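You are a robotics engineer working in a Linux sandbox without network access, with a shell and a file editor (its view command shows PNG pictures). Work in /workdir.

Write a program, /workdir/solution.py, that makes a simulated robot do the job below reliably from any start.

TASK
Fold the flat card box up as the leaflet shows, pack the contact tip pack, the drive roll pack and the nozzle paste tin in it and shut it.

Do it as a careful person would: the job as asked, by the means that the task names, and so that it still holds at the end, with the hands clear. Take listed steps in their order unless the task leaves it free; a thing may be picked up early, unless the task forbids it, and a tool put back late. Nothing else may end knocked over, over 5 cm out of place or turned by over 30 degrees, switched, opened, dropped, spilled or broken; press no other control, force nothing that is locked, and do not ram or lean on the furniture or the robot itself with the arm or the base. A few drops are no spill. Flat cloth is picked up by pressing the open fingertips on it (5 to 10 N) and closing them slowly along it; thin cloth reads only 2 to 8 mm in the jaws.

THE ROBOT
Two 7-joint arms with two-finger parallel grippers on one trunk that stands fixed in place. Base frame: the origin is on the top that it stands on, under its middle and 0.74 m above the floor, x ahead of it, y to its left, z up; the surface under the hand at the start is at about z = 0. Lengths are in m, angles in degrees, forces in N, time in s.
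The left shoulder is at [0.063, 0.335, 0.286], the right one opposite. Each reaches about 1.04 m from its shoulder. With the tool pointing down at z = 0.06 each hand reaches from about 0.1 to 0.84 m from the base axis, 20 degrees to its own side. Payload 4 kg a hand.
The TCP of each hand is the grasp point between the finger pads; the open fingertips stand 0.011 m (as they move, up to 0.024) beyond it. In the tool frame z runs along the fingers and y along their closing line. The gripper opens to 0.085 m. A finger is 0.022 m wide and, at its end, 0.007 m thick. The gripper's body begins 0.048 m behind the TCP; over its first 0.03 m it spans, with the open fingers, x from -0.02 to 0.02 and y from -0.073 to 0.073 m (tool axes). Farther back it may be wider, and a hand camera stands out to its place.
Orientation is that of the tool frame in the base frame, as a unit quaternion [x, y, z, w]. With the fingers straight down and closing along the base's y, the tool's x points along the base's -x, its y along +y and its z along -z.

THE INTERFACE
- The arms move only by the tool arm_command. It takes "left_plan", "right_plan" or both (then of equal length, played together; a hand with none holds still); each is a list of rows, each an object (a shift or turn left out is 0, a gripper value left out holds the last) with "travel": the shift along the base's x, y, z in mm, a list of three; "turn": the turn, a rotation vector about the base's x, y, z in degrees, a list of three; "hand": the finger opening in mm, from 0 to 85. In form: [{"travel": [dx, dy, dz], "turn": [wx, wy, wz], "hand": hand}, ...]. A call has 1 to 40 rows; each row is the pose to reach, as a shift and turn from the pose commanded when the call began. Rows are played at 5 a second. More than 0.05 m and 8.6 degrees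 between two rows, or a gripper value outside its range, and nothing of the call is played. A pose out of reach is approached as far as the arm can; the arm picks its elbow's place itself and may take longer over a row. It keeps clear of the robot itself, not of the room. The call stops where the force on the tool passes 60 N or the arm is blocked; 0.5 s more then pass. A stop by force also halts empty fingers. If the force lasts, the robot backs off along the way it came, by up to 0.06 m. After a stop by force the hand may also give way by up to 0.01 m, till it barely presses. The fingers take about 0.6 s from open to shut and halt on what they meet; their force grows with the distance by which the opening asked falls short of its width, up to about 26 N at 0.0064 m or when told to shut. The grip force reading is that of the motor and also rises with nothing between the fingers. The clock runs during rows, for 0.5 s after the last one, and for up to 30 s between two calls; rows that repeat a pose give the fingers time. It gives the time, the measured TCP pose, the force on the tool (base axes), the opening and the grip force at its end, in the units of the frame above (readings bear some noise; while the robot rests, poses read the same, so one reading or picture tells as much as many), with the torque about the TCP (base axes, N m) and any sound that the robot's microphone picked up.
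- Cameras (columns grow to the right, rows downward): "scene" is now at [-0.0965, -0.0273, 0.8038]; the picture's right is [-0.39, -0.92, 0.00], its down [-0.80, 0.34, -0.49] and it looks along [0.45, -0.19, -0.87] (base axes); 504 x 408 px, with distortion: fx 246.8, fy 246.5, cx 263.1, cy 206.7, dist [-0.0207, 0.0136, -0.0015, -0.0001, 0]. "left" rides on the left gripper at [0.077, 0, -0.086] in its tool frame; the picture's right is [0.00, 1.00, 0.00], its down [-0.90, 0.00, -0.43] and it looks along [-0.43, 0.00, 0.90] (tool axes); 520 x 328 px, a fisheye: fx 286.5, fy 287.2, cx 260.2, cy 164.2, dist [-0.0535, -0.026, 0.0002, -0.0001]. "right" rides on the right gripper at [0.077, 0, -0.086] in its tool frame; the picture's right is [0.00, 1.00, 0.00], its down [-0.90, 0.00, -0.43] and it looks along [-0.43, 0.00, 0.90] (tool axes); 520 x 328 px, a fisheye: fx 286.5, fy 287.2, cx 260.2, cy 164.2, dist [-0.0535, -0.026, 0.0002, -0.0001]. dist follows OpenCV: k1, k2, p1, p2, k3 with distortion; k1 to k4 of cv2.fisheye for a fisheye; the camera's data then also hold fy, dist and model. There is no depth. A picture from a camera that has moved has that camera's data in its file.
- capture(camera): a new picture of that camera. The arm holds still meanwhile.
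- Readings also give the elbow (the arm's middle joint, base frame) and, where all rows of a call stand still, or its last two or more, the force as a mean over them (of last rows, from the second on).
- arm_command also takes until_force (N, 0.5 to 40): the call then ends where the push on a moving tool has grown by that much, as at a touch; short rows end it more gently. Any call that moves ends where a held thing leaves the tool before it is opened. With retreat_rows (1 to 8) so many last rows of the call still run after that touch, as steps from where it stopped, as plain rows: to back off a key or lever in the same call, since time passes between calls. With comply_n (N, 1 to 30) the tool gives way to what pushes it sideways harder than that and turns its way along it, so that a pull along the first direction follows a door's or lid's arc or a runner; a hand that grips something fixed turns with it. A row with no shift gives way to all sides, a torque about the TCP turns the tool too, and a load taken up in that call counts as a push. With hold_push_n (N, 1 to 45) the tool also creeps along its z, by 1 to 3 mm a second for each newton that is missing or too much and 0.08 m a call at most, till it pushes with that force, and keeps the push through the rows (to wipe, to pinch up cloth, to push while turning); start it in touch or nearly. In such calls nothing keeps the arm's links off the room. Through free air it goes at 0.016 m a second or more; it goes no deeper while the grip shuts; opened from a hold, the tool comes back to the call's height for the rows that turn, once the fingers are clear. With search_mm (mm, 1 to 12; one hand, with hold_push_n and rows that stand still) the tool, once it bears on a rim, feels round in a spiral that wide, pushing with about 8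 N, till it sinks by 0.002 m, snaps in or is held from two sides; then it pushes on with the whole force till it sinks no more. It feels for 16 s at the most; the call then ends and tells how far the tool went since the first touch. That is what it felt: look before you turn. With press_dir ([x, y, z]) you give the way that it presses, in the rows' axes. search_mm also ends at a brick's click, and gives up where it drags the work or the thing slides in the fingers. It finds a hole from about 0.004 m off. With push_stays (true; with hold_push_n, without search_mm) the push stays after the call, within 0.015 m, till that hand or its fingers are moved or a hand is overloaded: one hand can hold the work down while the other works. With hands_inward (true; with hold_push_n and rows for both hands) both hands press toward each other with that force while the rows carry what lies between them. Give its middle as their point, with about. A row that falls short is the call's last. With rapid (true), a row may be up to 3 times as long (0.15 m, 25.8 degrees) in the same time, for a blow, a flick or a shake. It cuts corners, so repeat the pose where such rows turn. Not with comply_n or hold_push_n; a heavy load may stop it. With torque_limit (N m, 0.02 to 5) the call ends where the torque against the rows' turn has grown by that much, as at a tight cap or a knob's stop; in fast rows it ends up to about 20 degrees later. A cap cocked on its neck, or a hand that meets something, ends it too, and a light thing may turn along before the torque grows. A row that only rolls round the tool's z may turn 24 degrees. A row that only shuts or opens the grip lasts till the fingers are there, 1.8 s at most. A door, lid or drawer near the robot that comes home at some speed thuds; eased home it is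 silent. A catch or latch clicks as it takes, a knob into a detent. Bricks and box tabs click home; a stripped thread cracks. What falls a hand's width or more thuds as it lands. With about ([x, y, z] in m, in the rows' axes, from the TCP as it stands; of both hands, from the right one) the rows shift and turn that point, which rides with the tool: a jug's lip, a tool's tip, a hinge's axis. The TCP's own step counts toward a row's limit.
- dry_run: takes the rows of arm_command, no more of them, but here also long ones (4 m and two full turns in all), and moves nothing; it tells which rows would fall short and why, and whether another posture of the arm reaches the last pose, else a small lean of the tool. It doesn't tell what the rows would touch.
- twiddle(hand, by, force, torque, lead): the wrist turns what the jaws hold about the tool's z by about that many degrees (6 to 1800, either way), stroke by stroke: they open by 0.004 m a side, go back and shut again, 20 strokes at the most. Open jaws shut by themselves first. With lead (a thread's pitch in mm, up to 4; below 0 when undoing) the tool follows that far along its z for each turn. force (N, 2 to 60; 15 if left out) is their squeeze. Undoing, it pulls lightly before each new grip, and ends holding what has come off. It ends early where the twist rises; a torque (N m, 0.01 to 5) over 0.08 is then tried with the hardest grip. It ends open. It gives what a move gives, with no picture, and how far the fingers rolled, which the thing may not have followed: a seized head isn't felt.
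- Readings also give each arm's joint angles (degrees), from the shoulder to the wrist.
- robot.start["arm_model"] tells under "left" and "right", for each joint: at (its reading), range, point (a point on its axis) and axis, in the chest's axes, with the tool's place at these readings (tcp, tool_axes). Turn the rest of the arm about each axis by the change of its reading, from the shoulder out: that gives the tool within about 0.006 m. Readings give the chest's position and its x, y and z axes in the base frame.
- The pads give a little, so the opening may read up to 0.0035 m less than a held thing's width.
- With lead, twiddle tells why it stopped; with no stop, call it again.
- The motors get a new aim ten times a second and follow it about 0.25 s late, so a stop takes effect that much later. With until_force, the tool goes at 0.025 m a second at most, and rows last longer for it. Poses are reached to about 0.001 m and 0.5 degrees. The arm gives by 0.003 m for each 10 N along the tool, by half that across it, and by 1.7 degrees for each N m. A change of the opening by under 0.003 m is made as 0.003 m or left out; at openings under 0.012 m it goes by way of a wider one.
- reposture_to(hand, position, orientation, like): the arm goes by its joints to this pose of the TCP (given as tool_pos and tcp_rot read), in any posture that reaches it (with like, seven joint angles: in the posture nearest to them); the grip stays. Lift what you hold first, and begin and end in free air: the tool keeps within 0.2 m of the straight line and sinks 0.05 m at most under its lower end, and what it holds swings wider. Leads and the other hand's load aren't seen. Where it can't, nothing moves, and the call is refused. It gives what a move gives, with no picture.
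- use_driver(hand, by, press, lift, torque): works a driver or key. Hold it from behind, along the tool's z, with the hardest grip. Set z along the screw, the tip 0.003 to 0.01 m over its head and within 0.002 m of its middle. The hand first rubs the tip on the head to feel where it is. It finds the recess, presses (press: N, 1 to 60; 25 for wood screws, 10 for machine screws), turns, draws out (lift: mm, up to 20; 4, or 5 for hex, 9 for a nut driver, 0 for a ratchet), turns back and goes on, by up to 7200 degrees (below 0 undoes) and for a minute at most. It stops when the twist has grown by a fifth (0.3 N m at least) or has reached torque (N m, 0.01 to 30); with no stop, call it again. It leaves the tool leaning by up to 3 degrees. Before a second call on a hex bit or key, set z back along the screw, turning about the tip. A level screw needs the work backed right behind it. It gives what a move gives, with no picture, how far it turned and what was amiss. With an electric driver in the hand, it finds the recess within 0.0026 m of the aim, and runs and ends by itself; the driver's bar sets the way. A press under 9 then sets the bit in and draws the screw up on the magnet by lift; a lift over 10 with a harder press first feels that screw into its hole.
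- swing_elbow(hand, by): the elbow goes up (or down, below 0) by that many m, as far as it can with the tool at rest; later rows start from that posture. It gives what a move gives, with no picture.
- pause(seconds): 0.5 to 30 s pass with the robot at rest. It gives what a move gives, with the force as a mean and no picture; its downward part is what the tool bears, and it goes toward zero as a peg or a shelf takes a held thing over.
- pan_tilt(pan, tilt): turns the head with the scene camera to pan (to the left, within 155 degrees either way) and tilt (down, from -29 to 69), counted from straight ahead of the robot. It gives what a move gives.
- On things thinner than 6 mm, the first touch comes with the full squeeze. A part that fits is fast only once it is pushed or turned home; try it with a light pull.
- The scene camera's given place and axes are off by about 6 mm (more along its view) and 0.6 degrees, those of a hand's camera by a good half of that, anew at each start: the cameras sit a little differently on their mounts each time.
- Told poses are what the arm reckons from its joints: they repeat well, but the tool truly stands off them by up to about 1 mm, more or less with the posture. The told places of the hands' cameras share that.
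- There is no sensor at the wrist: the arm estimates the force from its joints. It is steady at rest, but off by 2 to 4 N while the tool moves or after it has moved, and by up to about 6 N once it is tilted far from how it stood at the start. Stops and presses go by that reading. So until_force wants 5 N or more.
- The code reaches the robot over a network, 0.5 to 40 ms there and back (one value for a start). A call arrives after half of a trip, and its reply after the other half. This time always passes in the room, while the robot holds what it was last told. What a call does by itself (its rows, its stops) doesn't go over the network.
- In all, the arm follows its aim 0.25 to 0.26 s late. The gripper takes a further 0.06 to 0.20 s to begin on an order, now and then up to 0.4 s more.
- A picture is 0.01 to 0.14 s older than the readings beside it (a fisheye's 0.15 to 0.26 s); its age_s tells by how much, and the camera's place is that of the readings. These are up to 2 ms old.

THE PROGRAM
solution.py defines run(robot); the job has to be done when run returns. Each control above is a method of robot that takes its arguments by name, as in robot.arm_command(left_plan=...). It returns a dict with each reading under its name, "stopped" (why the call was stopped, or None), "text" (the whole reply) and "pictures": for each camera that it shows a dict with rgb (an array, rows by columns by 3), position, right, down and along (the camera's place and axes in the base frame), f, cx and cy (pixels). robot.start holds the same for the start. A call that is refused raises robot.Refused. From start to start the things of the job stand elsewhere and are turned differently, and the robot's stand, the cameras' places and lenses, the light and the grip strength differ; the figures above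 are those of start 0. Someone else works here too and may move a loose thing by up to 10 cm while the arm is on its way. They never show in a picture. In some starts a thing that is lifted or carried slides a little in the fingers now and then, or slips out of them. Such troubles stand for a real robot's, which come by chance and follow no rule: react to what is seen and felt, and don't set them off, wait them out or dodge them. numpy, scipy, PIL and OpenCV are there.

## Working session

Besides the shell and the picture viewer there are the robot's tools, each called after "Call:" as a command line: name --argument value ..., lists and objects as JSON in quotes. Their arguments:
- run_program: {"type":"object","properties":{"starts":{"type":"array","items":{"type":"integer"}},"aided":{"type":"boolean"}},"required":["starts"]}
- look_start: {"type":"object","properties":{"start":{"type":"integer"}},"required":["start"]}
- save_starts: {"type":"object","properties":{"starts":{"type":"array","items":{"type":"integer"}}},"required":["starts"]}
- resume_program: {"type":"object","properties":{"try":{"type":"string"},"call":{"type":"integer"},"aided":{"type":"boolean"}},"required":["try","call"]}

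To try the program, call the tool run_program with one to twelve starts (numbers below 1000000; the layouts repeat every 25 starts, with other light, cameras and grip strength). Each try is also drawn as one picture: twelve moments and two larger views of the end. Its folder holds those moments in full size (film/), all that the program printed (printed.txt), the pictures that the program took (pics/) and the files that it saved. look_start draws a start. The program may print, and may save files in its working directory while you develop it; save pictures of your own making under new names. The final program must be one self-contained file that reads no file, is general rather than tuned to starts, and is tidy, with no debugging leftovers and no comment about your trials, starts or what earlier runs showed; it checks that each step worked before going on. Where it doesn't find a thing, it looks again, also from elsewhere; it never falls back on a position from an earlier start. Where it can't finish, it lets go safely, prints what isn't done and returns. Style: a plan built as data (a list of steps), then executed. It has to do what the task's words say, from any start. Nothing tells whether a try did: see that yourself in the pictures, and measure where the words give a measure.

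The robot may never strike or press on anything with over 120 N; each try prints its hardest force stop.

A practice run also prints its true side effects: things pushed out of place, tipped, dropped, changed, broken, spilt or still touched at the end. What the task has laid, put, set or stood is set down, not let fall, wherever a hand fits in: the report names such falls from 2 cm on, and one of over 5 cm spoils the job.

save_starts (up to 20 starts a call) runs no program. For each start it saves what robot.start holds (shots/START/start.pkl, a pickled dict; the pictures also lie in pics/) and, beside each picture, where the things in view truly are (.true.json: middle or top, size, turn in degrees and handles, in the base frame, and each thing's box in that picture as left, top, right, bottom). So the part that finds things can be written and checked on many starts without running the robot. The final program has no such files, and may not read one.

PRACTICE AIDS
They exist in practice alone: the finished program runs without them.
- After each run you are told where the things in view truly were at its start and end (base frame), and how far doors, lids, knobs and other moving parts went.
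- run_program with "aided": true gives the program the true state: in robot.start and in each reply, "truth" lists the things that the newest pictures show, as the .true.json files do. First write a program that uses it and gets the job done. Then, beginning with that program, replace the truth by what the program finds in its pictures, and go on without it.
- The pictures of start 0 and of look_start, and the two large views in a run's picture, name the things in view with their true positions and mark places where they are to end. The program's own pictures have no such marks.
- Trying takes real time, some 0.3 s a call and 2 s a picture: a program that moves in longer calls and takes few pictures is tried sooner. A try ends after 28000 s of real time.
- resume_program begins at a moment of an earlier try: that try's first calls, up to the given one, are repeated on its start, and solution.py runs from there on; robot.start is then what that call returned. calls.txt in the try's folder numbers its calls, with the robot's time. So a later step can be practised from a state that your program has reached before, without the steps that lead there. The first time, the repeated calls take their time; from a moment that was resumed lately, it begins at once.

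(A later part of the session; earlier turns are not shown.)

Call:
run_program --starts '[117,119,120,121,122,123,100,106,107,110,113,114]' --aided true

```text
start 117: the program ran to its end; ended at 1267 s after 824 calls; force stops 0; side effects: none; picture: runs/084_start117/film.png
truly, at the start (base frame, m): flat card box middle [0.172, -0.17, 0.002], turned 162.0 degrees; contact tip pack middle [0.203, 0.308, 0.009], turned 42.0 degrees; flat card box inside top [0.171, -0.171, 0.003], turned 162.0 degrees; drive roll pack middle [0.208, 0.163, 0.009], turned -157.0 degrees; nozzle paste tin middle [0.037, 0.095, 0.01], turned -129.0 degrees; flat card box left front ear middle [0.311, -0.108, 0.002], turned to -0.0 degrees (shut 90.0, open 0.0); flat card box inner wall middle [0.223, -0.015, 0.002], turned to -0.0 degrees (shut 90.0, open 0.0); flat card box wall top middle [0.214, -0.043, 0.002], turned to -0.0 degrees (shut 90.0, open 0.0); flat card box front wall middle [0.204, -0.072, 0.002], turned to -0.0 degrees (shut 90.0, open 0.0); flat card box left side middle [0.279, -0.206, 0.002], turned to -0.0 degrees (shut 90.0, open 0.0); flat card box right front ear middle [0.097, -0.037, 0.002], turned to -0.0 degrees (shut 90.0, open 0.0); flat card box left back ear middle [0.246, -0.303, 0.002], turned to 0.0 degrees (shut 90.0, open 0.0); flat card box right side middle [0.064, -0.134, 0.002], turned to -0.0 degrees (shut 90.0, open 0.0); flat card box back wall middle [0.139, -0.268, 0.002], turned to -0.0 degrees (shut 90.0, open 0.0)
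truly, at the end (base frame, m): flat card box middle [0.172, -0.141, 0.002], turned -47.0 degrees; flat card box right lid wing middle [0.23, -0.198, 0.034], turned to 91.8 degrees (shut 90.0, open 0.0); flat card box right side middle [0.231, -0.204, 0.028], turned to 89.9 degrees (shut 90.0, open 0.0); flat card box lid middle [0.177, -0.136, 0.055], turned to 92.2 degrees (shut 90.0, open 0.0); flat card box wall top middle [0.118, -0.192, 0.055], turned to 82.8 degrees (shut 90.0, open 0.0); flat card box lid flap middle [0.124, -0.186, 0.033], turned to 87.6 degrees (shut 90.0, open 0.0); flat card box back wall middle [0.228, -0.088, 0.028], turned to 87.7 degrees (shut 90.0, open 0.0); flat card box inner wall middle [0.121, -0.189, 0.029], turned to 96.4 degrees (shut 90.0, open 0.0); flat card box front wall middle [0.116, -0.194, 0.028], turned to 89.5 degrees (shut 90.0, open 0.0); flat card box left lid wing middle [0.119, -0.08, 0.034], turned to 93.0 degrees (shut 90.0, open 0.0); flat card box left side middle [0.112, -0.078, 0.028], turned to 90.2 degrees (shut 90.0, open 0.0)
truly, parts that move: flat card box left front ear turns from 90 (shut) to 0 (open) degrees: -0 at the start, -73.4 to 172.1 on the way, 89.6 at the end; flat card box inner wall turns from 90 (shut) to 0 (open) degrees: -0 at the start, -0 to 107.2 on the way, 96.4 at the end; flat card box wall top turns from 90 (shut) to 0 (open) degrees: -0 at the start, -0.1 to 98.2 on the way, 82.8 at the end; flat card box front wall turns from 90 (shut) to 0 (open) degrees: -0 at the start, -0 to 90.5 on the way, 89.5 at the end; flat card box left side turns from 90 (shut) to 0 (open) degrees: -0 at the start, -0 to 159.5 on the way, 90.2 at the end; flat card box right front ear turns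 from 90 (shut) to 0 (open) degrees: -0 at the start, -75 to 172.1 on the way, 89.6 at the end; flat card box left back ear turns from 90 (shut) to 0 (open) degrees: 0 at the start, -73.4 to 172.1 on the way, 91.4 at the end; flat card box right side turns from 90 (shut) to 0 (open) degrees: -0 at the start, -0 to 159.9 on the way, 89.9 at the end

start 119: the program ran to its end; ended at 1024 s after 669 calls; force stops 0; side effects: none; picture: runs/084_start119/film.png
truly, at the start (base frame, m): flat card box middle [0.28, -0.384, 0.002], turned 74.0 degrees; contact tip pack middle [0.565, -0.532, 0.009], turned 9.0 degrees; flat card box inside top [0.278, -0.384, 0.003], turned 74.0 degrees; drive roll pack middle [0.435, -0.594, 0.009], turned 133.0 degrees; nozzle paste tin middle [0.57, -0.669, 0.01], turned -154.0 degrees; leaflet middle [0.505, -0.148, 0.133], turned -35.0 degrees; flat card box left front ear middle [0.347, -0.521, 0.002], turned to -0.0 degrees (shut 90.0, open 0.0); flat card box inner wall middle [0.436, -0.429, 0.002], turned to -0.0 degrees (shut 90.0, open 0.0); flat card box wall top middle [0.408, -0.421, 0.002], turned to -0.0 degrees (shut 90.0, open 0.0); flat card box front wall middle [0.379, -0.413, 0.002], turned to -0.0 degrees (shut 90.0, open 0.0); flat card box left side middle [0.249, -0.493, 0.002], turned to -0.0 degrees (shut 90.0, open 0.0); flat card box right front ear middle [0.409, -0.304, 0.002], turned to -0.0 degrees (shut 90.0, open 0.0); flat card box right side middle [0.311, -0.275, 0.002], turned to -0.0 degrees (shut 90.0, open 0.0); flat card box right back ear middle [0.212, -0.247, 0.002], turned to 0.0 degrees (shut 90.0, open 0.0); flat card box left back ear middle [0.15, -0.465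, 0.002], turned to 0.0 degrees (shut 90.0, open 0.0); flat card box back wall middle [0.18, -0.356, 0.002], turned to -0.0 degrees (shut 90.0, open 0.0)
truly, at the end (base frame, m): flat card box middle [0.294, -0.301, 0.002], turned -126.0 degrees; flat card box wall top middle [0.234, -0.258, 0.055], turned to 82.6 degrees (shut 90.0, open 0.0); flat card box front wall middle [0.232, -0.256, 0.028], turned to 89.5 degrees (shut 90.0, open 0.0); flat card box left side middle [0.344, -0.231, 0.028], turned to 90.7 degrees (shut 90.0, open 0.0); flat card box lid flap middle [0.241, -0.263, 0.033], turned to 87.7 degrees (shut 90.0, open 0.0); leaflet middle [0.505, -0.148, 0.133], turned -35.0 degrees; flat card box lid middle [0.3, -0.305, 0.055], turned to 92.0 degrees (shut 90.0, open 0.0); flat card box right side middle [0.243, -0.371, 0.028], turned to 90.9 degrees (shut 90.0, open 0.0); flat card box back wall middle [0.357, -0.347, 0.028], turned to 87.7 degrees (shut 90.0, open 0.0)
truly, parts that move: flat card box left front ear turns from 90 (shut) to 0 (open) degrees: -0 at the start, -72.7 to 172.1 on the way, 89.6 at the end; flat card box inner wall turns from 90 (shut) to 0 (open) degrees: -0 at the start, -0 to 107.1 on the way, 96.5 at the end; flat card box wall top turns from 90 (shut) to 0 (open) degrees: -0 at the start, -0 to 98.4 on the way, 82.6 at the end; flat card box front wall turns from 90 (shut) to 0 (open) degrees: -0 at the start, -0.1 to 91.1 on the way, 89.5 at the end; flat card box left side turns from 90 (shut) to 0 (open) degrees: -0 at the start, -0 to 159.2 on the way, 90.7 at the end; flat card box right front ear turns from 90 (shut) to 0 (open) degrees: -0 at the start, -75 to 172.1 on the way, 89.6 at the end; flat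 card box right side turns from 90 (shut) to 0 (open) degrees: -0 at the start, -0 to 159.9 on the way, 90.9 at the end; flat card box right back ear turns from 90 (shut) to 0 (open) degrees: 0 at the start, -75 to 172.1 on the way, 90.6 at the end
Setback: the contact tip pack is not where it was
Once more: pack the contact tip pack

start 120: the program ran to its end; ended at 1189 s after 792 calls; force stops 0; side effects: none; picture: runs/084_start120/film.png
truly, at the start (base frame, m): flat card box middle [0.15, 0.168, 0.002], turned 171.0 degrees; contact tip pack middle [0.253, 0.497, 0.009], turned 29.0 degrees; flat card box inside top [0.149, 0.166, 0.003], turned 171.0 degrees; drive roll pack middle [0.145, 0.636, 0.009], turned -132.0 degrees; nozzle paste tin middle [0.168, 0.452, 0.01], turned 74.0 degrees; flat card box left side middle [0.262, 0.15, 0.002], turned to -0.0 degrees (shut 90.0, open 0.0); flat card box left back ear middle [0.245, 0.049, 0.002], turned to 0.0 degrees (shut 90.0, open 0.0); flat card box left front ear middle [0.277, 0.252, 0.002], turned to -0.0 degrees (shut 90.0, open 0.0); flat card box left lid wing middle [0.219, -0.05, 0.002], turned to 0.0 degrees (shut 90.0, open 0.0); flat card box back wall middle [0.134, 0.066, 0.002], turned to -0.0 degrees (shut 90.0, open 0.0); flat card box front wall middle [0.166, 0.27, 0.002], turned to -0.0 degrees (shut 90.0, open 0.0); flat card box wall top middle [0.17, 0.299, 0.002], turned to -0.0 degrees (shut 90.0, open 0.0); flat card box lid middle [0.119, -0.031, 0.002], turned to 0.0 degrees (shut 90.0, open 0.0)
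truly, at the end (base frame, m): flat card box middle [0.218, -0.128, 0.002], turned -166.0 degrees; flat card box lid middle [0.219, -0.135, 0.056], turned to 91.5 degrees (shut 90.0, open 0.0); flat card box back wall middle [0.237, -0.203, 0.028], turned to 87.6 degrees (shut 90.0, open 0.0); flat card box left lid wing middle [0.297, -0.111, 0.035], turned to 91.7 degrees (shut 90.0, open 0.0); flat card box left side middle [0.301, -0.107, 0.028], turned to 90.5 degrees (shut 90.0, open 0.0); flat card box wall top middle [0.2, -0.057, 0.055], turned to 81.0 degrees (shut 90.0, open 0.0); flat card box right lid wing middle [0.14, -0.151, 0.035], turned to 92.1 degrees (shut 90.0, open 0.0); flat card box front wall middle [0.199, -0.053, 0.028], turned to 89.5 degrees (shut 90.0, open 0.0); flat card box inner wall middle [0.201, -0.06, 0.029], turned to 98.2 degrees (shut 90.0, open 0.0); flat card box lid flap middle [0.202, -0.065, 0.035], turned to 88.2 degrees (shut 90.0, open 0.0); flat card box right side middle [0.134, -0.149, 0.028], turned to 90.3 degrees (shut 90.0, open 0.0)
truly, parts that move: flat card box left side turns from 90 (shut) to 0 (open) degrees: -0 at the start, -0 to 159.5 on the way, 90.5 at the end; flat card box left back ear turns from 90 (shut) to 0 (open) degrees: 0 at the start, -73.5 to 172.1 on the way, 90.5 at the end; flat card box left front ear turns from 90 (shut) to 0 (open) degrees: -0 at the start, -73.5 to 172.1 on the way, 89.6 at the end; flat card box left lid wing turns from 90 (shut) to 0 (open) degrees: 0 at the start, 0 to 156.8 on the way, 91.7 at the end; flat card box back wall turns from 90 (shut) to 0 (open) degrees: -0 at the start, -0.2 to 90.5 on the way, 87.6 at the end; flat card box front wall turns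 from 90 (shut) to 0 (open) degrees: -0 at the start, -0.1 to 90.5 on the way, 89.5 at the end; flat card box wall top turns from 90 (shut) to 0 (open) degrees: -0 at the start, -0.1 to 98.1 on the way, 81 at the end; flat card box lid turns from 90 (shut) to 0 (open) degrees: 0 at the start, -0.3 to 91.5 on the way, 91.5 at the end
Setback: the drive roll pack is not where it was
Once more: pack the drive roll pack

start 121: the program ran to its end; ended at 1026 s after 698 calls; force stops 0; side effects: none; picture: runs/084_start121/film.png
truly, at the start (base frame, m): flat card box middle [0.286, -0.297, 0.002], turned 32.0 degrees; contact tip pack middle [0.618, -0.59, 0.009], turned 107.0 degrees; flat card box inside top [0.285, -0.296, 0.003], turned 32.0 degrees; drive roll pack middle [0.428, -0.588, 0.009], turned 65.0 degrees; nozzle paste tin middle [0.453, -0.678, 0.01], turned -154.0 degrees; leaflet middle [0.461, -0.061, 0.133], turned -56.0 degrees; flat card box inner wall middle [0.373, -0.434, 0.002], turned to -0.0 degrees (shut 90.0, open 0.0); flat card box wall top middle [0.357, -0.409, 0.002], turned to -0.0 degrees (shut 90.0, open 0.0); flat card box front wall middle [0.341, -0.384, 0.002], turned to -0.0 degrees (shut 90.0, open 0.0); flat card box right front ear middle [0.436, -0.323, 0.002], turned to -0.0 degrees (shut 90.0, open 0.0); flat card box right back ear middle [0.326, -0.15, 0.002], turned to 0.0 degrees (shut 90.0, open 0.0); flat card box left front ear middle [0.245, -0.444, 0.002], turned to -0.0 degrees (shut 90.0, open 0.0); flat card box right side middle [0.381, -0.236, 0.002], turned to -0.0 degrees (shut 90.0, open 0.0); flat card box right lid wing middle [0.262, -0.07, 0.002], turned to 0.0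 degrees (shut 90.0, open 0.0); flat card box back wall middle [0.23, -0.21, 0.002], turned to -0.0 degrees (shut 90.0, open 0.0); flat card box lid middle [0.177, -0.127, 0.002], turned to 0.0 degrees (shut 90.0, open 0.0)
truly, at the end (base frame, m): leaflet middle [0.461, -0.061, 0.133], turned -56.0 degrees; flat card box wall top middle [0.182, -0.121, 0.055], turned to 80.9 degrees (shut 90.0, open 0.0); flat card box front wall middle [0.181, -0.118, 0.028], turned to 89.5 degrees (shut 90.0, open 0.0); flat card box lid flap middle [0.186, -0.128, 0.036], turned to 88.5 degrees (shut 90.0, open 0.0); flat card box left side middle [0.291, -0.153, 0.028], turned to 91.2 degrees (shut 90.0, open 0.0); flat card box lid middle [0.215, -0.194, 0.056], turned to 91.1 degrees (shut 90.0, open 0.0); flat card box right lid wing middle [0.139, -0.224, 0.036], turned to 92.9 degrees (shut 90.0, open 0.0); flat card box back wall middle [0.243, -0.259, 0.028], turned to 87.6 degrees (shut 90.0, open 0.0); flat card box right side middle [0.133, -0.223, 0.028], turned to 91.0 degrees (shut 90.0, open 0.0)
truly, parts that move: flat card box inner wall turns from 90 (shut) to 0 (open) degrees: -0 at the start, -0 to 108.8 on the way, 98.2 at the end; flat card box wall top turns from 90 (shut) to 0 (open) degrees: -0 at the start, -0 to 98 on the way, 80.9 at the end; flat card box front wall turns from 90 (shut) to 0 (open) degrees: -0 at the start, -0.1 to 90.5 on the way, 89.5 at the end; flat card box right front ear turns from 90 (shut) to 0 (open) degrees: -0 at the start, -75.7 to 172 on the way, 89.6 at the end; flat card box right back ear turns from 90 (shut) to 0 (open) degrees: 0 at the start, -75.6 to 172 on the way, 90.9 at the end; flat card box left front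 ear turns from 90 (shut) to 0 (open) degrees: -0 at the start, -74.3 to 172 on the way, 89.6 at the end; flat card box right side turns from 90 (shut) to 0 (open) degrees: -0 at the start, -0 to 160.1 on the way, 91 at the end; flat card box right lid wing turns from 90 (shut) to 0 (open) degrees: 0 at the start, 0 to 157.9 on the way, 92.9 at the end

start 122: the program ran to its end; ended at 1195 s after 802 calls; force stops 0; side effects: none; picture: runs/084_start122/film.png
truly, at the start (base frame, m): flat card box middle [0.285, -0.459, 0.002], turned 31.0 degrees; contact tip pack middle [0.592, -0.578, 0.009], turned -149.0 degrees; flat card box inside top [0.284, -0.458, 0.003], turned 31.0 degrees; drive roll pack middle [0.48, -0.703, 0.009], turned 59.0 degrees; nozzle paste tin middle [0.465, -0.544, 0.01], turned -100.0 degrees; flat card box inner wall middle [0.369, -0.598, 0.002], turned to -0.0 degrees (shut 90.0, open 0.0); flat card box right front ear middle [0.434, -0.488, 0.002], turned to -0.0 degrees (shut 90.0, open 0.0); flat card box wall top middle [0.354, -0.573, 0.002], turned to -0.0 degrees (shut 90.0, open 0.0); flat card box front wall middle [0.338, -0.547, 0.002], turned to -0.0 degrees (shut 90.0, open 0.0); flat card box right side middle [0.381, -0.4, 0.002], turned to -0.0 degrees (shut 90.0, open 0.0); flat card box left front ear middle [0.241, -0.606, 0.002], turned to -0.0 degrees (shut 90.0, open 0.0); leaflet middle [0.517, -0.232, 0.133], turned -56.0 degrees; flat card box left side middle [0.188, -0.518, 0.002], turned to -0.0 degrees (shut 90.0, open 0.0); flat card box right back ear middle [0.328, -0.313, 0.002], turned to 0.0 degrees (shut 90.0, open 0.0); flat card box back wall middle [0.231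, -0.371, 0.002], turned to -0.0 degrees (shut 90.0, open 0.0); flat card box left back ear middle [0.135, -0.431, 0.002], turned to 0.0 degrees (shut 90.0, open 0.0)
truly, at the end (base frame, m): flat card box middle [0.203, -0.135, 0.002], turned -166.0 degrees; flat card box lid middle [0.204, -0.142, 0.055], turned to 91.6 degrees (shut 90.0, open 0.0); flat card box back wall middle [0.221, -0.21, 0.028], turned to 87.6 degrees (shut 90.0, open 0.0); flat card box wall top middle [0.185, -0.063, 0.055], turned to 80.5 degrees (shut 90.0, open 0.0); leaflet middle [0.517, -0.232, 0.133], turned -56.0 degrees; flat card box left side middle [0.286, -0.114, 0.028], turned to 90.3 degrees (shut 90.0, open 0.0); flat card box right lid wing middle [0.125, -0.158, 0.035], turned to 92.1 degrees (shut 90.0, open 0.0); flat card box front wall middle [0.184, -0.06, 0.028], turned to 89.5 degrees (shut 90.0, open 0.0); flat card box lid flap middle [0.187, -0.071, 0.034], turned to 88.1 degrees (shut 90.0, open 0.0); flat card box inner wall middle [0.186, -0.067, 0.03], turned to 98.6 degrees (shut 90.0, open 0.0); flat card box right side middle [0.119, -0.156, 0.028], turned to 89.9 degrees (shut 90.0, open 0.0)
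truly, parts that move: flat card box inner wall turns from 90 (shut) to 0 (open) degrees: -0 at the start, -0 to 108.5 on the way, 98.6 at the end; flat card box right front ear turns from 90 (shut) to 0 (open) degrees: -0 at the start, -76.2 to 172.1 on the way, 89.6 at the end; flat card box wall top turns from 90 (shut) to 0 (open) degrees: -0 at the start, -0 to 98.1 on the way, 80.5 at the end; flat card box front wall turns from 90 (shut) to 0 (open) degrees: -0 at the start, -0.1 to 90.5 on the way, 89.5 at the end; flat card box right side turns from 90 (shut) to 0 (open) degrees: -0 at the start, -0 to 160.3 on the way, 89.9 at the end; flat card box left front ear turns from 90 (shut) to 0 (open) degrees: -0 at the start, -73.7 to 172.1 on the way, 89.6 at the end; flat card box left side turns from 90 (shut) to 0 (open) degrees: -0 at the start, -0 to 159.5 on the way, 90.3 at the end; flat card box right back ear turns from 90 (shut) to 0 (open) degrees: 0 at the start, -76.2 to 172.1 on the way, 90.3 at the end
Setback: the drive roll pack is not where it was
Once more: pack the drive roll pack

start 123: the program ran to its end; ended at 1135 s after 746 calls; force stops 0; side effects: none; picture: runs/084_start123/film.png
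truly, at the start (base frame, m): flat card box middle [0.285, -0.389, 0.002], turned 67.0 degrees; contact tip pack middle [0.421, -0.58, 0.009], turned 138.0 degrees; flat card box inside top [0.283, -0.389, 0.003], turned 67.0 degrees; drive roll pack middle [0.578, -0.458, 0.009], turned 43.0 degrees; nozzle paste tin middle [0.558, -0.653, 0.01], turned 24.0 degrees; leaflet middle [0.43, -0.158, 0.133], turned -42.0 degrees; flat card box left front ear middle [0.336, -0.533, 0.002], turned to -0.0 degrees (shut 90.0, open 0.0); flat card box inner wall middle [0.435, -0.452, 0.002], turned to -0.0 degrees (shut 90.0, open 0.0); flat card box wall top middle [0.408, -0.441, 0.002], turned to -0.0 degrees (shut 90.0, open 0.0); flat card box front wall middle [0.38, -0.429, 0.002], turned to -0.0 degrees (shut 90.0, open 0.0); flat card box left side middle [0.242, -0.494, 0.002], turned to -0.0 degrees (shut 90.0, open 0.0); flat card box right side middle [0.328, -0.285, 0.002], turned to -0.0 degrees (shut 90.0, open 0.0); flat card box right front ear middle [0.423, -0.324, 0.002], turned to -0.0 degrees (shut 90.0, open 0.0); flat card box right back ear middle [0.234, -0.246, 0.002], turned to 0.0 degrees (shut 90.0, open 0.0); flat card box left back ear middle [0.147, -0.454, 0.002], turned to 0.0 degrees (shut 90.0, open 0.0); flat card box back wall middle [0.19, -0.35, 0.002], turned to -0.0 degrees (shut 90.0, open 0.0)
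truly, at the end (base frame, m): flat card box middle [0.282, -0.485, 0.002], turned -140.0 degrees; leaflet middle [0.43, -0.158, 0.133], turned -42.0 degrees; flat card box wall top middle [0.235, -0.429, 0.055], turned to 80.2 degrees (shut 90.0, open 0.0); flat card box front wall middle [0.233, -0.426, 0.028], turned to 89.6 degrees (shut 90.0, open 0.0); flat card box lid flap middle [0.24, -0.435, 0.034], turned to 87.8 degrees (shut 90.0, open 0.0); flat card box left side middle [0.348, -0.431, 0.028], turned to 90.7 degrees (shut 90.0, open 0.0)
truly, parts that move: flat card box left front ear turns from 90 (shut) to 0 (open) degrees: -0 at the start, -72.3 to 172 on the way, 89.6 at the end; flat card box inner wall turns from 90 (shut) to 0 (open) degrees: -0 at the start, -0 to 109.3 on the way, 98.9 at the end; flat card box wall top turns from 90 (shut) to 0 (open) degrees: -0 at the start, -0 to 97.5 on the way, 80.2 at the end; flat card box front wall turns from 90 (shut) to 0 (open) degrees: -0 at the start, -0.1 to 90.9 on the way, 89.6 at the end; flat card box left side turns from 90 (shut) to 0 (open) degrees: -0 at the start, -0 to 159.1 on the way, 90.7 at the end; flat card box right side turns from 90 (shut) to 0 (open) degrees: -0 at the start, -0 to 158.4 on the way, 89.9 at the end; flat card box right front ear turns from 90 (shut) to 0 (open) degrees: -0 at the start, -70.2 to 172 on the way, 89.6 at the end; flat card box right back ear turns from 90 (shut) to 0 (open) degrees: 0 at the start, -70.2 to 172 on the way, 90.2 at the end
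Setback: the arm stopped in row 3 (right hand): the held thing left the tool; the commanded pose is now the measured one
Once more: pack the drive roll pack

start 100: the program ran to its end; ended at 1229 s after 825 calls; force stops 0; side effects: none; picture: runs/084_start100/film.png
truly, at the start (base frame, m): flat card box middle [0.186, -0.211, 0.002], turned 45.0 degrees; contact tip pack middle [0.438, -0.366, 0.009], turned -162.0 degrees; flat card box inside top [0.184, -0.21, 0.003], turned 45.0 degrees; drive roll pack middle [0.445, -0.519, 0.009], turned 74.0 degrees; nozzle paste tin middle [0.328, -0.471, 0.01], turned 32.0 degrees; leaflet middle [0.347, -0.036, 0.133], turned -48.0 degrees; flat card box inner wall middle [0.3, -0.327, 0.002], turned to -0.0 degrees (shut 90.0, open 0.0); flat card box right front ear middle [0.338, -0.205, 0.002], turned to -0.0 degrees (shut 90.0, open 0.0); flat card box wall top middle [0.279, -0.306, 0.002], turned to -0.0 degrees (shut 90.0, open 0.0); flat card box right side middle [0.266, -0.132, 0.002], turned to -0.0 degrees (shut 90.0, open 0.0); flat card box front wall middle [0.258, -0.285, 0.002], turned to -0.0 degrees (shut 90.0, open 0.0); flat card box left front ear middle [0.178, -0.364, 0.002], turned to -0.0 degrees (shut 90.0, open 0.0); flat card box right back ear middle [0.194, -0.059, 0.002], turned to 0.0 degrees (shut 90.0, open 0.0)
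truly, at the end (base frame, m): flat card box middle [0.27, -0.289, 0.002], turned -139.0 degrees; leaflet middle [0.347, -0.036, 0.133], turned -48.0 degrees; flat card box wall top middle [0.222, -0.234, 0.055], turned to 81.3 degrees (shut 90.0, open 0.0); flat card box lid flap middle [0.227, -0.24, 0.038], turned to 89.3 degrees (shut 90.0, open 0.0); flat card box front wall middle [0.219, -0.231, 0.028], turned to 89.5 degrees (shut 90.0, open 0.0); flat card box inner wall middle [0.224, -0.237, 0.029], turned to 97.8 degrees (shut 90.0, open 0.0); flat card box left side middle [0.335, -0.232, 0.028], turned to 90.5 degrees (shut 90.0, open 0.0)
truly, parts that move: flat card box inner wall turns from 90 (shut) to 0 (open) degrees: -0 at the start, -0 to 110.5 on the way, 97.8 at the end; flat card box right front ear turns from 90 (shut) to 0 (open) degrees: -0 at the start, -75.6 to 172 on the way, 89.6 at the end; flat card box wall top turns from 90 (shut) to 0 (open) degrees: -0 at the start, -0 to 98.3 on the way, 81.3 at the end; flat card box right side turns from 90 (shut) to 0 (open) degrees: -0 at the start, -0 to 160.1 on the way, 90.8 at the end; flat card box front wall turns from 90 (shut) to 0 (open) degrees: -0 at the start, -0.1 to 90.5 on the way, 89.5 at the end; flat card box left front ear turns from 90 (shut) to 0 (open) degrees: -0 at the start, -73.8 to 172 on the way, 89.6 at the end; flat card box right back ear turns from 90 (shut) to 0 (open) degrees: 0 at the start, -75.5 to 172 on the way, 90.5 at the end; flat card box back wall turns from 90 (shut) to 0 (open) degrees: -0 at the start, -0.3 to 90.5 on the way, 87.5 at the end
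Setback: there is no free route for the arms
Once more: raise the right side

start 106: the program ran to its end; ended at 1094 s after 708 calls; force stops 0; side effects: none; picture: runs/084_start106/film.png
truly, at the start (base frame, m): flat card box middle [0.294, -0.431, 0.002], turned 17.0 degrees; contact tip pack middle [0.444, -0.634, 0.009], turned -123.0 degrees; flat card box inside top [0.294, -0.43, 0.003], turned 17.0 degrees; drive roll pack middle [0.516, -0.5, 0.009], turned -87.0 degrees; nozzle paste tin middle [0.558, -0.682, 0.01], turned -128.0 degrees; leaflet middle [0.455, -0.09, 0.133], turned -63.0 degrees; flat card box inner wall middle [0.342, -0.587, 0.002], turned to -0.0 degrees (shut 90.0, open 0.0); flat card box wall top middle [0.333, -0.559, 0.002], turned to -0.0 degrees (shut 90.0, open 0.0); flat card box front wall middle [0.325, -0.53, 0.002], turned to -0.0 degrees (shut 90.0, open 0.0); flat card box right front ear middle [0.432, -0.496, 0.002], turned to -0.0 degrees (shut 90.0, open 0.0); flat card box right lid wing middle [0.332, -0.206, 0.002], turned to 0.0 degrees (shut 90.0, open 0.0); flat card box lid flap middle [0.207, -0.15, 0.002], turned to 0.0 degrees (shut 90.0, open 0.0); flat card box left front ear middle [0.216, -0.563, 0.002], turned to -0.0 degrees (shut 90.0, open 0.0); flat card box right side middle [0.402, -0.398, 0.002], turned to -0.0 degrees (shut 90.0, open 0.0); flat card box lid middle [0.235, -0.239, 0.002], turned to 0.0 degrees (shut 90.0, open 0.0); flat card box right back ear middle [0.372, -0.3, 0.002], turned to 0.0 degrees (shut 90.0, open 0.0)
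truly, at the end (base frame, m): flat card box middle [0.223, -0.177, 0.002], turned -172.0 degrees; flat card box wall top middle [0.213, -0.104, 0.055], turned to 81.3 degrees (shut 90.0, open 0.0); flat card box lid flap middle [0.214, -0.112, 0.037], turned to 88.8 degrees (shut 90.0, open 0.0); flat card box front wall middle [0.212, -0.101, 0.028], turned to 89.5 degrees (shut 90.0, open 0.0); flat card box lid middle [0.224, -0.184, 0.057], turned to 90.7 degrees (shut 90.0, open 0.0); leaflet middle [0.455, -0.09, 0.133], turned -63.0 degrees; flat card box left side middle [0.309, -0.165, 0.028], turned to 90.3 degrees (shut 90.0, open 0.0); flat card box right lid wing middle [0.143, -0.192, 0.037], turned to 92.1 degrees (shut 90.0, open 0.0); flat card box right side middle [0.137, -0.189, 0.028], turned to 90.0 degrees (shut 90.0, open 0.0); flat card box back wall middle [0.234, -0.254, 0.028], turned to 87.5 degrees (shut 90.0, open 0.0)
truly, parts that move: flat card box inner wall turns from 90 (shut) to 0 (open) degrees: -0 at the start, -0 to 109.2 on the way, 97.8 at the end; flat card box wall top turns from 90 (shut) to 0 (open) degrees: -0 at the start, -0 to 98.4 on the way, 81.3 at the end; flat card box front wall turns from 90 (shut) to 0 (open) degrees: -0 at the start, -0.1 to 90.5 on the way, 89.5 at the end; flat card box right front ear turns from 90 (shut) to 0 (open) degrees: -0 at the start, -70.4 to 172 on the way, 89.6 at the end; flat card box right lid wing turns from 90 (shut) to 0 (open) degrees: 0 at the start, 0 to 157.4 on the way, 92.1 at the end; flat card box lid flap turns from 90 (shut) to 0 (open) degrees: 0 at the start, -20.7 to 120.1 on the way, 88.8 at the end; flat card box left front ear turns from 90 (shut) to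 0 (open) degrees: -0 at the start, -71.9 to 172 on the way, 89.6 at the end; flat card box right side turns from 90 (shut) to 0 (open) degrees: -0 at the start, -0 to 158.5 on the way, 90 at the end

start 107: the program ran to its end; ended at 1022 s after 662 calls; force stops 0; side effects: none; picture: runs/084_start107/film.png
truly, at the start (base frame, m): flat card box middle [0.283, -0.417, 0.002], turned 28.0 degrees; contact tip pack middle [0.497, -0.547, 0.009], turned -136.0 degrees; flat card box inside top [0.282, -0.416, 0.003], turned 28.0 degrees; drive roll pack middle [0.608, -0.633, 0.009], turned 99.0 degrees; nozzle paste tin middle [0.424, -0.653, 0.01], turned -11.0 degrees; leaflet middle [0.538, -0.102, 0.133], turned -32.0 degrees; flat card box right front ear middle [0.431, -0.455, 0.002], turned to -0.0 degrees (shut 90.0, open 0.0); flat card box wall top middle [0.345, -0.535, 0.002], turned to -0.0 degrees (shut 90.0, open 0.0); flat card box front wall middle [0.331, -0.509, 0.002], turned to -0.0 degrees (shut 90.0, open 0.0); flat card box inner wall middle [0.359, -0.561, 0.002], turned to -0.0 degrees (shut 90.0, open 0.0); flat card box right side middle [0.382, -0.364, 0.002], turned to -0.0 degrees (shut 90.0, open 0.0); flat card box right back ear middle [0.334, -0.274, 0.002], turned to 0.0 degrees (shut 90.0, open 0.0); flat card box left front ear middle [0.231, -0.561, 0.002], turned to -0.0 degrees (shut 90.0, open 0.0); flat card box back wall middle [0.234, -0.326, 0.002], turned to -0.0 degrees (shut 90.0, open 0.0); flat card box left side middle [0.183, -0.471, 0.002], turned to -0.0 degrees (shut 90.0, open 0.0); flat card box right lid wing middle [0.276, -0.189, 0.002], turned to 0.0 degrees (shut 90.0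, open 0.0)
truly, at the end (base frame, m): flat card box middle [0.351, -0.297, 0.002], turned 172.0 degrees; flat card box wall top middle [0.361, -0.224, 0.055], turned to 81.3 degrees (shut 90.0, open 0.0); flat card box lid middle [0.35, -0.304, 0.057], turned to 90.7 degrees (shut 90.0, open 0.0); flat card box right lid wing middle [0.27, -0.29, 0.037], turned to 92.2 degrees (shut 90.0, open 0.0); flat card box lid flap middle [0.36, -0.233, 0.037], turned to 88.8 degrees (shut 90.0, open 0.0); flat card box right side middle [0.266, -0.286, 0.028], turned to 91.0 degrees (shut 90.0, open 0.0); flat card box inner wall middle [0.36, -0.228, 0.029], turned to 97.8 degrees (shut 90.0, open 0.0); leaflet middle [0.538, -0.102, 0.133], turned -32.0 degrees; flat card box front wall middle [0.361, -0.221, 0.028], turned to 89.5 degrees (shut 90.0, open 0.0); flat card box back wall middle [0.341, -0.374, 0.028], turned to 87.6 degrees (shut 90.0, open 0.0); flat card box left side middle [0.436, -0.309, 0.028], turned to 91.2 degrees (shut 90.0, open 0.0)
truly, parts that move: flat card box right front ear turns from 90 (shut) to 0 (open) degrees: -0 at the start, -72.5 to 172.1 on the way, 89.6 at the end; flat card box wall top turns from 90 (shut) to 0 (open) degrees: -0 at the start, -0 to 98.5 on the way, 81.3 at the end; flat card box front wall turns from 90 (shut) to 0 (open) degrees: -0 at the start, -0.2 to 91 on the way, 89.5 at the end; flat card box inner wall turns from 90 (shut) to 0 (open) degrees: -0 at the start, -0 to 109.1 on the way, 97.8 at the end; flat card box right side turns from 90 (shut) to 0 (open) degrees: -0 at the start, -0 to 159.2 on the way, 91 at the end; flat card box right back ear turns from 90 (shut) to 0 (open) degrees: 0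 at the start, -72.5 to 172.1 on the way, 90.7 at the end; flat card box left front ear turns from 90 (shut) to 0 (open) degrees: -0 at the start, -72.9 to 172.1 on the way, 89.6 at the end; flat card box back wall turns from 90 (shut) to 0 (open) degrees: -0 at the start, -0.2 to 90.5 on the way, 87.6 at the end
Setback: the arm stopped (right hand): the held thing left the tool; the commanded pose is now the measured one
Once more: pack the drive roll pack

start 110: the program ran to its end; ended at 981 s after 672 calls; force stops 0; side effects: none; picture: runs/084_start110/film.png
truly, at the start (base frame, m): flat card box middle [0.27, -0.39, 0.002], turned 70.0 degrees; contact tip pack middle [0.36, -0.639, 0.009], turned 122.0 degrees; flat card box inside top [0.269, -0.389, 0.003], turned 70.0 degrees; drive roll pack middle [0.469, -0.545, 0.009], turned -60.0 degrees; nozzle paste tin middle [0.459, -0.68, 0.01], turned -27.0 degrees; leaflet middle [0.546, -0.211, 0.133], turned -66.0 degrees; flat card box inner wall middle [0.423, -0.445, 0.002], turned to -0.0 degrees (shut 90.0, open 0.0); flat card box wall top middle [0.395, -0.435, 0.002], turned to -0.0 degrees (shut 90.0, open 0.0); flat card box front wall middle [0.367, -0.425, 0.002], turned to -0.0 degrees (shut 90.0, open 0.0); flat card box left front ear middle [0.328, -0.531, 0.002], turned to -0.0 degrees (shut 90.0, open 0.0); flat card box right front ear middle [0.405, -0.318, 0.002], turned to -0.0 degrees (shut 90.0, open 0.0); flat card box left side middle [0.232, -0.496, 0.002], turned to -0.0 degrees (shut 90.0, open 0.0); flat card box right side middle [0.309, -0.283, 0.002], turned to -0.0 degrees (shut 90.0, open 0.0); flat card box back wall middle [0.173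, -0.355, 0.002], turned to -0.0 degrees (shut 90.0, open 0.0); flat card box left back ear middle [0.135, -0.461, 0.002], turned to 0.0 degrees (shut 90.0, open 0.0); flat card box right back ear middle [0.212, -0.249, 0.002], turned to 0.0 degrees (shut 90.0, open 0.0)
truly, at the end (base frame, m): flat card box middle [0.286, -0.251, 0.002], turned -172.0 degrees; flat card box lid middle [0.287, -0.258, 0.057], turned to 90.3 degrees (shut 90.0, open 0.0); flat card box wall top middle [0.276, -0.178, 0.055], turned to 80.6 degrees (shut 90.0, open 0.0); flat card box lid flap middle [0.277, -0.186, 0.038], turned to 89.1 degrees (shut 90.0, open 0.0); flat card box right lid wing middle [0.205, -0.265, 0.037], turned to 91.6 degrees (shut 90.0, open 0.0); flat card box inner wall middle [0.276, -0.182, 0.03], turned to 98.6 degrees (shut 90.0, open 0.0); flat card box front wall middle [0.275, -0.175, 0.028], turned to 89.5 degrees (shut 90.0, open 0.0); flat card box back wall middle [0.296, -0.328, 0.028], turned to 87.5 degrees (shut 90.0, open 0.0); flat card box right side middle [0.2, -0.263, 0.028], turned to 89.9 degrees (shut 90.0, open 0.0); flat card box left side middle [0.371, -0.239, 0.028], turned to 90.7 degrees (shut 90.0, open 0.0); leaflet middle [0.546, -0.211, 0.133], turned -66.0 degrees
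truly, parts that move: flat card box inner wall turns from 90 (shut) to 0 (open) degrees: -0 at the start, -0 to 109.6 on the way, 98.6 at the end; flat card box wall top turns from 90 (shut) to 0 (open) degrees: -0 at the start, -0 to 98 on the way, 80.6 at the end; flat card box front wall turns from 90 (shut) to 0 (open) degrees: -0 at the start, -0 to 90.5 on the way, 89.5 at the end; flat card box left front ear turns from 90 (shut) to 0 (open) degrees: -0 at the start, -72.3 to 172 on the way, 89.6 at the end; flat card box right front ear turns from 90 (shut) to 0 (open) degrees: -0 at the start, -69.9 to 172 on the way, 89.6 at the end; flat card box left side turns from 90 (shut) to 0 (open) degrees: -0 at the start, -0 to 159.1 on the way, 90.7 at the end; flat card box right side turns from 90 (shut) to 0 (open) degrees: -0 at the start, -0 to 158.3 on the way, 89.9 at the end; flat card box back wall turns from 90 (shut) to 0 (open) degrees: -0 at the start, -0.4 to 90.5 on the way, 87.5 at the end

start 113: the program ran to its end; ended at 1138 s after 744 calls; force stops 0; side effects: none; picture: runs/084_start113/film.png
truly, at the start (base frame, m): flat card box middle [0.085, -0.167, 0.002], turned -177.0 degrees; contact tip pack middle [0.155, 0.272, 0.009], turned 142.0 degrees; flat card box inside top [0.085, -0.168, 0.003], turned -177.0 degrees; drive roll pack middle [0.246, 0.243, 0.009], turned -83.0 degrees; nozzle paste tin middle [0.131, 0.107, 0.01], turned -119.0 degrees; flat card box left front ear middle [0.193, -0.059, 0.002], turned to -0.0 degrees (shut 90.0, open 0.0); flat card box left side middle [0.198, -0.161, 0.002], turned to -0.0 degrees (shut 90.0, open 0.0); flat card box left back ear middle [0.203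, -0.263, 0.002], turned to 0.0 degrees (shut 90.0, open 0.0); flat card box wall top middle [0.078, -0.034, 0.002], turned to -0.0 degrees (shut 90.0, open 0.0); flat card box front wall middle [0.08, -0.063, 0.002], turned to -0.0 degrees (shut 90.0, open 0.0); flat card box inner wall middle [0.077, -0.004, 0.002], turned to -0.0 degrees (shut 90.0, open 0.0)
truly, at the end (base frame, m): flat card box middle [0.229, -0.261, 0.002], turned -176.0 degrees; flat card box wall top middle [0.224, -0.187, 0.055], turned to 81.0 degrees (shut 90.0, open 0.0); flat card box front wall middle [0.224, -0.184, 0.028], turned to 89.5 degrees (shut 90.0, open 0.0); flat card box lid flap middle [0.225, -0.196, 0.036], turned to 88.5 degrees (shut 90.0, open 0.0); flat card box inner wall middle [0.224, -0.191, 0.029], turned to 98.2 degrees (shut 90.0, open 0.0); flat card box lid middle [0.23, -0.268, 0.056], turned to 91.1 degrees (shut 90.0, open 0.0)
truly, parts that move: flat card box left front ear turns from 90 (shut) to 0 (open) degrees: -0 at the start, -76.7 to 172 on the way, 89.6 at the end; flat card box left side turns from 90 (shut) to 0 (open) degrees: -0 at the start, -0 to 160.5 on the way, 90.3 at the end; flat card box left back ear turns from 90 (shut) to 0 (open) degrees: 0 at the start, -76.7 to 172 on the way, 90.2 at the end; flat card box wall top turns from 90 (shut) to 0 (open) degrees: -0 at the start, -0 to 97.6 on the way, 81 at the end; flat card box front wall turns from 90 (shut) to 0 (open) degrees: -0 at the start, -0.1 to 90.5 on the way, 89.5 at the end; flat card box inner wall turns from 90 (shut) to 0 (open) degrees: -0 at the start, -0 to 111 on the way, 98.2 at the end; flat card box left lid wing turns from 90 (shut) to 0 (open)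 degrees: 0 at the start, 0 to 160.5 on the way, 93.8 at the end; flat card box lid flap turns from 90 (shut) to 0 (open) degrees: 0 at the start, -20.6 to 118.7 on the way, 88.5 at the end

start 114: the program ran to its end; ended at 983 s after 677 calls; force stops 0; side effects: none; picture: runs/084_start114/film.png
truly, at the start (base frame, m): flat card box middle [0.301, -0.362, 0.002], turned 66.0 degrees; contact tip pack middle [0.337, -0.615, 0.009], turned 99.0 degrees; flat card box inside top [0.299, -0.362, 0.003], turned 66.0 degrees; drive roll pack middle [0.418, -0.551, 0.009], turned 99.0 degrees; nozzle paste tin middle [0.485, -0.642, 0.01], turned -180.0 degrees; leaflet middle [0.561, -0.154, 0.133], turned -33.0 degrees; flat card box wall top middle [0.423, -0.416, 0.002], turned to -0.0 degrees (shut 90.0, open 0.0); flat card box inner wall middle [0.45, -0.428, 0.002], turned to -0.0 degrees (shut 90.0, open 0.0); flat card box left front ear middle [0.349, -0.507, 0.002], turned to -0.0 degrees (shut 90.0, open 0.0); flat card box front wall middle [0.396, -0.404, 0.002], turned to -0.0 degrees (shut 90.0, open 0.0); flat card box left side middle [0.256, -0.466, 0.002], turned to -0.0 degrees (shut 90.0, open 0.0); flat card box right front ear middle [0.44, -0.3, 0.002], turned to -0.0 degrees (shut 90.0, open 0.0); flat card box right side middle [0.347, -0.259, 0.002], turned to -0.0 degrees (shut 90.0, open 0.0); flat card box left back ear middle [0.162, -0.425, 0.002], turned to 0.0 degrees (shut 90.0, open 0.0); flat card box back wall middle [0.206, -0.321, 0.002], turned to -0.0 degrees (shut 90.0, open 0.0); flat card box right back ear middle [0.253, -0.218, 0.002], turned to 0.0 degrees (shut 90.0, open 0.0)
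truly, at the end (base frame, m): leaflet middle [0.561, -0.154, 0.133], turned -33.0 degrees; flat card box back wall middle [0.304, -0.293, 0.028], turned to 87.7 degrees (shut 90.0, open 0.0); flat card box right lid wing middle [0.413, -0.3, 0.033], turned to 93.1 degrees (shut 90.0, open 0.0); flat card box lid middle [0.347, -0.348, 0.053], turned to 93.6 degrees (shut 90.0, open 0.0); flat card box right side middle [0.42, -0.3, 0.028], turned to 89.7 degrees (shut 90.0, open 0.0); flat card box left side middle [0.284, -0.407, 0.028], turned to 91.3 degrees (shut 90.0, open 0.0)
truly, parts that move: flat card box wall top turns from 90 (shut) to 0 (open) degrees: -0 at the start, -0 to 98.5 on the way, 81.1 at the end; flat card box inner wall turns from 90 (shut) to 0 (open) degrees: -0 at the start, -0 to 108.8 on the way, 98 at the end; flat card box left front ear turns from 90 (shut) to 0 (open) degrees: -0 at the start, -72.8 to 172.1 on the way, 89.6 at the end; flat card box front wall turns from 90 (shut) to 0 (open) degrees: -0 at the start, -0.1 to 90.5 on the way, 89.5 at the end; flat card box left side turns from 90 (shut) to 0 (open) degrees: -0 at the start, -0 to 159.2 on the way, 91.3 at the end; flat card box right front ear turns from 90 (shut) to 0 (open) degrees: -0 at the start, -75.6 to 172.1 on the way, 89.6 at the end; flat card box right side turns from 90 (shut) to 0 (open) degrees: -0 at the start, -0 to 160.1 on the way, 89.7 at the end; flat card box left back ear turns from 90 (shut) to 0 (open) degrees: 0 at the start, -72.7 to 172 on the way, 90.3 at the end
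```

```bash
cd /workdir; for d in runs/084_*; do echo "== $d $(grep -c slide $d/log.txt) slides, $(grep -c 'tip up' $d/log.txt) tipups, $(grep -c inspect $d/log.txt) inspects, minmatch $(grep -o ' m0\.[0-9]*' $d/log.txt | sort | head -1) $(tail -1 $d/log.txt)"; grep -E "   lock|LOST|in box|placed|aside|by rows|stride|TILT" $d/log.txt | cut -c1-130 | tr '\n' ';' | sed 's/  */ /g'; echo; done
```

```text
== runs/084_start100 9 slides, 6 tipups, 0 inspects, minmatch  m0.88 Done: shut the lid and tuck it in 1214.5 cpu 63
 by rows right; by rows right; by rows right; by rows right; by rows right; by rows right; by rows right; by rows right; by rows right; by rows right; by rows right; by rows right; by rows right; by rows right; by rows right;choice set the drive roll pack aside 0.94 right [ 442.6 -517.5 3. ] [ 0. 0. -1.]; placed 40.099999999999994 [-0.6 -0.9 2.7] [-0. -0.1 0.1];Done: set the drive roll pack aside 442.3 cpu 28;choice set the contact tip pack aside 0.89 right [ 436.2 -365.7 3. ] [ 0. 0. -1.]; placed 42.2 [ 1. -1. 2.2] [0.7 0.1 0.6];Done: set the contact tip pack aside 464.9 cpu 29;choice set the nozzle paste tin aside 0.54 right [ 323.1 -466. 3. ] [ 0. 0. -1.]; placed 49.3 [ 1.3 -1.1 3.1] [0. 0.1 0. ];Done: set the nozzle paste tin aside 499.1 cpu 29; lock 7 9.5 [-0.5 -2.7 11.2] 2; placed 42.2 [ 0.2 -1.7 1.9] [ 0.4 0.1 -0.2]; in box [-29.1 -23.2] 90; placed 40.099999999999994 [ 0. -3.1 0.5] [-0.6 0.5 0.2]; in box [ 29.5 -20.9] 90; placed 49.6 [ 0.2 -1.2 1.2] [-0.2 -0.1 -0.4]; in box [-22.8 37.2] 139;
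== runs/084_start106 7 slides, 6 tipups, 0 inspects, minmatch  m0.88 Done: shut the lid and tuck it in 1078.4 cpu 62
 lock 7 40.1 [ -1.7 -10.1 10.4] 0; lock 4 20.4 [-2.4 0.8 9.6] 0; lock 7 9.2 [ 3.3 2.9 19.2] 0; lock 7 9.2 [ 3. -0.4 6.2] 0; lock 4 9.2 [ 3.6 1.7 13.7] 2; placed 42.2 [-0.8 0. 0.1] [-0.1 0. 0.1]; in box [-28.6 -25.8] 89; placed 40.099999999999994 [-1. 2.2 0. ] [-0.1 0.1 0.5]; in box [ 30.5 -11.8] 88; stride right 984.6 [ 24. 0. 5. 73. 26. 102. 49.] off [15. -1. 15. 1. 0. -0. 0.]; placed 50.0 [-0.5 0.9 0.2] [-0.8 -0.3 0.1]; in box [-23.3 43.3] 172;
== runs/084_start107 3 slides, 7 tipups, 1 inspects, minmatch  m0.88 Done: shut the lid and tuck it in 1012.0 cpu 54
 lock 7 9.6 [ 3.8 -2.1 9.6] 2; placed 42.0 [-2. -1.5 0.2] [0.6 0.5 9. ]; in box [-29.9 -28.1] -92; placed 40.0 [-2.1 0.5 -0.1] [-0.8 -0. 0.2]; in box [ 30. -18.] -91; placed 48.800000000000004 [-1.8 1. 0.8] [-0.2 0. -0.1]; in box [-23.3 38.5] -173;
== runs/084_start110 5 slides, 7 tipups, 0 inspects, minmatch  m0.88 Done: shut the lid and tuck it in 970.8 cpu 55
 lock 7 9.7 [ 0.2 -1.3 6. ] 2; placed 42.1 [-0.5 -0.1 -0.1] [-0.3 -0. -0.2]; in box [-29.8 -24.7] 90; placed 40.2 [-2.6 0.9 2.3] [-0.4 -0.1 -0.4]; in box [ 30.5 -16.8] 89; placed 49.5 [-1.7 0.7 2.6] [ 0.3 -0. -0.4]; in box [-24.6 43.8] 172;
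== runs/084_start113 8 slides, 7 tipups, 0 inspects, minmatch  m0.89 Done: shut the lid and tuck it in 1124.8 cpu 61
 stride right 73.6 [ 78. -1. 0. 130. 2. 67. 57.] off [-17. 0. -16. -1. -0. 0. 1.]; lock 7 9.5 [ 5.8 11.2 13.2] 2; by rows left; placed 42.5 [ 1. -1.7 1.4] [-0.5 -0.4 0.2]; in box [-29.6 -4.4] 89; placed 40.099999999999994 [ 2.7 -2.6 0.9] [ 0.2 0. -0.3]; in box [ 28.8 -18.3] 89; placed 49.6 [2. 0.1 4.7] [ 0.9 -0.8 0.1]; in box [-24.8 40.3] 176;
== runs/084_start114 6 slides, 6 tipups, 0 inspects, minmatch  m0.89 Done: shut the lid and tuck it in 972.4 cpu 56
 lock 7 9.6 [ 0.6 -0.1 9.5] 2; placed 41.9 [-0.6 -0.4 -0.4] [-0.8 -0.1 0.4]; in box [-30.1 -21.9] -91; placed 40.300000000000004 [ 0.1 -1. 0.7] [-0.3 -0.2 0. ]; in box [ 29.2 -16.2] -89; placed 49.2 [ 0.4 1.8 -0.4] [-0.1 -0.7 0.1]; in box [-24.8 41.7] -38;
== runs/084_start117 14 slides, 6 tipups, 1 inspects, minmatch  m0.94 Done: shut the lid and tuck it in 1248.2 cpu 65
 stride right 434.9 [ 8. -1. -5. 120. -6. 80. 132.] off [14. -0. 14. 0. 0. -0. -0.]; lock 7 9.6 [-1.1 -2.5 11.2] 2; placed 42.0 [-1.9 0.4 0.8] [-0.2 0. 4.1]; in box [-30.3 -27.4] 89; placed 40.0 [0.3 1.4 1. ] [ 0.7 0.2 -0.4]; in box [ 29.2 -20.2] 89; placed 49.6 [-0.1 0.9 0.9] [-0.2 0.2 0.3]; in box [-22.9 36.9] 2;
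== runs/084_start119 5 slides, 6 tipups, 0 inspects, minmatch  m0.93 Done: shut the lid and tuck it in 1002.9 cpu 56
 lock 7 9.6 [ 3.2 -3.2 8.5] 2; placed 42.0 [-0.5 0.9 -0.3] [-0.7 0.2 0.1]; in box [-28.8 -28. ] 90; placed 40.0 [-0.5 -0.7 0.2] [-0.5 0. -0.4]; in box [ 29.8 -19. ] 89; placed 49.6 [ 0.5 -1.4 1.2] [-0. 0.2 -0.3]; in box [-23.8 37.6] 126;
== runs/084_start120 12 slides, 6 tipups, 0 inspects, minmatch  m0.91 Done: shut the lid and tuck it in 1173.1 cpu 70
 lock 7 9.3 [-0.6 2.5 18.7] 0; lock 4 9.3 [ 2.3 5.1 13.1] 0; lock 7 9.3 [0.7 6.2 7.4] 0; lock 7 9.6 [-2. 5.1 3.4] 0; lock 4 9.3 [ 2.5 3.5 13.9] 0; lock 7 9.6 [-0.3 7. 7.1] 2; placed 42.0 [ 1. 1.8 -1.3] [-0.3 0.2 -0.4]; in box [-29.3 -27.6] -89; placed 39.9 [ 0.1 3.3 -0.8] [ 0. -0.1 0.2]; in box [ 30.4 -18.6] -90; placed 50.1 [ 1.7 -0.6 1.2] [-0.3 -0.2 0.5]; in box [-23.6 44.1] -140;
== runs/084_start121 6 slides, 6 tipups, 1 inspects, minmatch  m0.85 Done: shut the lid and tuck it in 1010.3 cpu 65
 lock 7 9.1 [-1.1 0. 19.8] 0; lock 4 9.1 [ 0.9 -0.7 15.9] 0; lock 7 9.1 [-0.4 -1.4 11. ] 2; placed 42.2 [-0.5 -0.7 0.7] [ 0. -0.5 -0.2]; in box [-30.9 -5.1] 90; placed 39.9 [-1.8 0.5 1.3] [ 0.3 -0.1 0.2]; in box [ 28.3 -12. ] 90; placed 48.599999999999994 [-0.5 0.1 0.6] [ 0. -0.2 4.1]; in box [-25.4 43.2] 156;
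== runs/084_start122 11 slides, 7 tipups, 1 inspects, minmatch  m0.89 Done: shut the lid and tuck it in 1183.5 cpu 65
 lock 7 9.2 [ 0.1 1.8 18.1] 0; lock 4 9.2 [ 0.9 -1.5 17.9] 0; lock 7 9.2 [ 0. -1.3 11.5] 0; lock 7 9.2 [ 1.1 -0.6 5.8] 0; lock 4 9.2 [ 1.1 0.7 16.9] 0; lock 7 9.2 [ 1.9 -1.5 11. ] 2; placed 42.0 [-1.5 0. -1.6] [ 0.3 -0.4 -0.3]; in box [-28.3 -14.9] 91; placed 39.9 [0.5 1.6 0. ] [ 0.4 -0.7 -0.1]; in box [ 31.4 -15. ] 89; placed 49.6 [-0.5 -0.1 -1.7] [ 0.6 -0.1 -0.3]; in box [-23. 43.6] 166;
== runs/084_start123 7 slides, 6 tipups, 1 inspects, minmatch  m0.95 Done: shut the lid and tuck it in 1107.8 cpu 60
 lock 7 9.2 [-0.5 -2.4 22.6] 0; lock 4 9.2 [ 1.8 -5.4 12. ] 0; lock 7 9.2 [ 1.8 -4.5 11.3] 0; lock 7 9.5 [ 2.5 -2.9 7.3] 2;choice set the drive roll pack aside 0.94 right [ 576.5 -456.8 3. ] [ 0. 0. -1.]; placed 39.9 [-1.1 -0.8 2.8] [-0.2 -0.7 -0.1];Done: set the drive roll pack aside 632.5 cpu 40;choice set the contact tip pack aside 0.89 right [ 420.7 -580.9 3. ] [ 0. 0. -1.]; placed 42.3 [ 0.5 -1.2 2.8] [ 0.3 -0.2 0.2];Done: set the contact tip pack aside 655.1 cpu 40; placed 42.3 [ 0.5 -0.1 2. ] [ 0. -0.2 0.2]; in box [-31.1 -27.1] 92; placed 39.9 [ 0.6 -1.8 1.6] [0.5 0.3 0. ]; in box [ 30. -18.6] 88; placed 49.6 [-0.8 -1.2 1.1] [0.2 0.1 0.2]; in box [-23.2 39.3] 51;
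```

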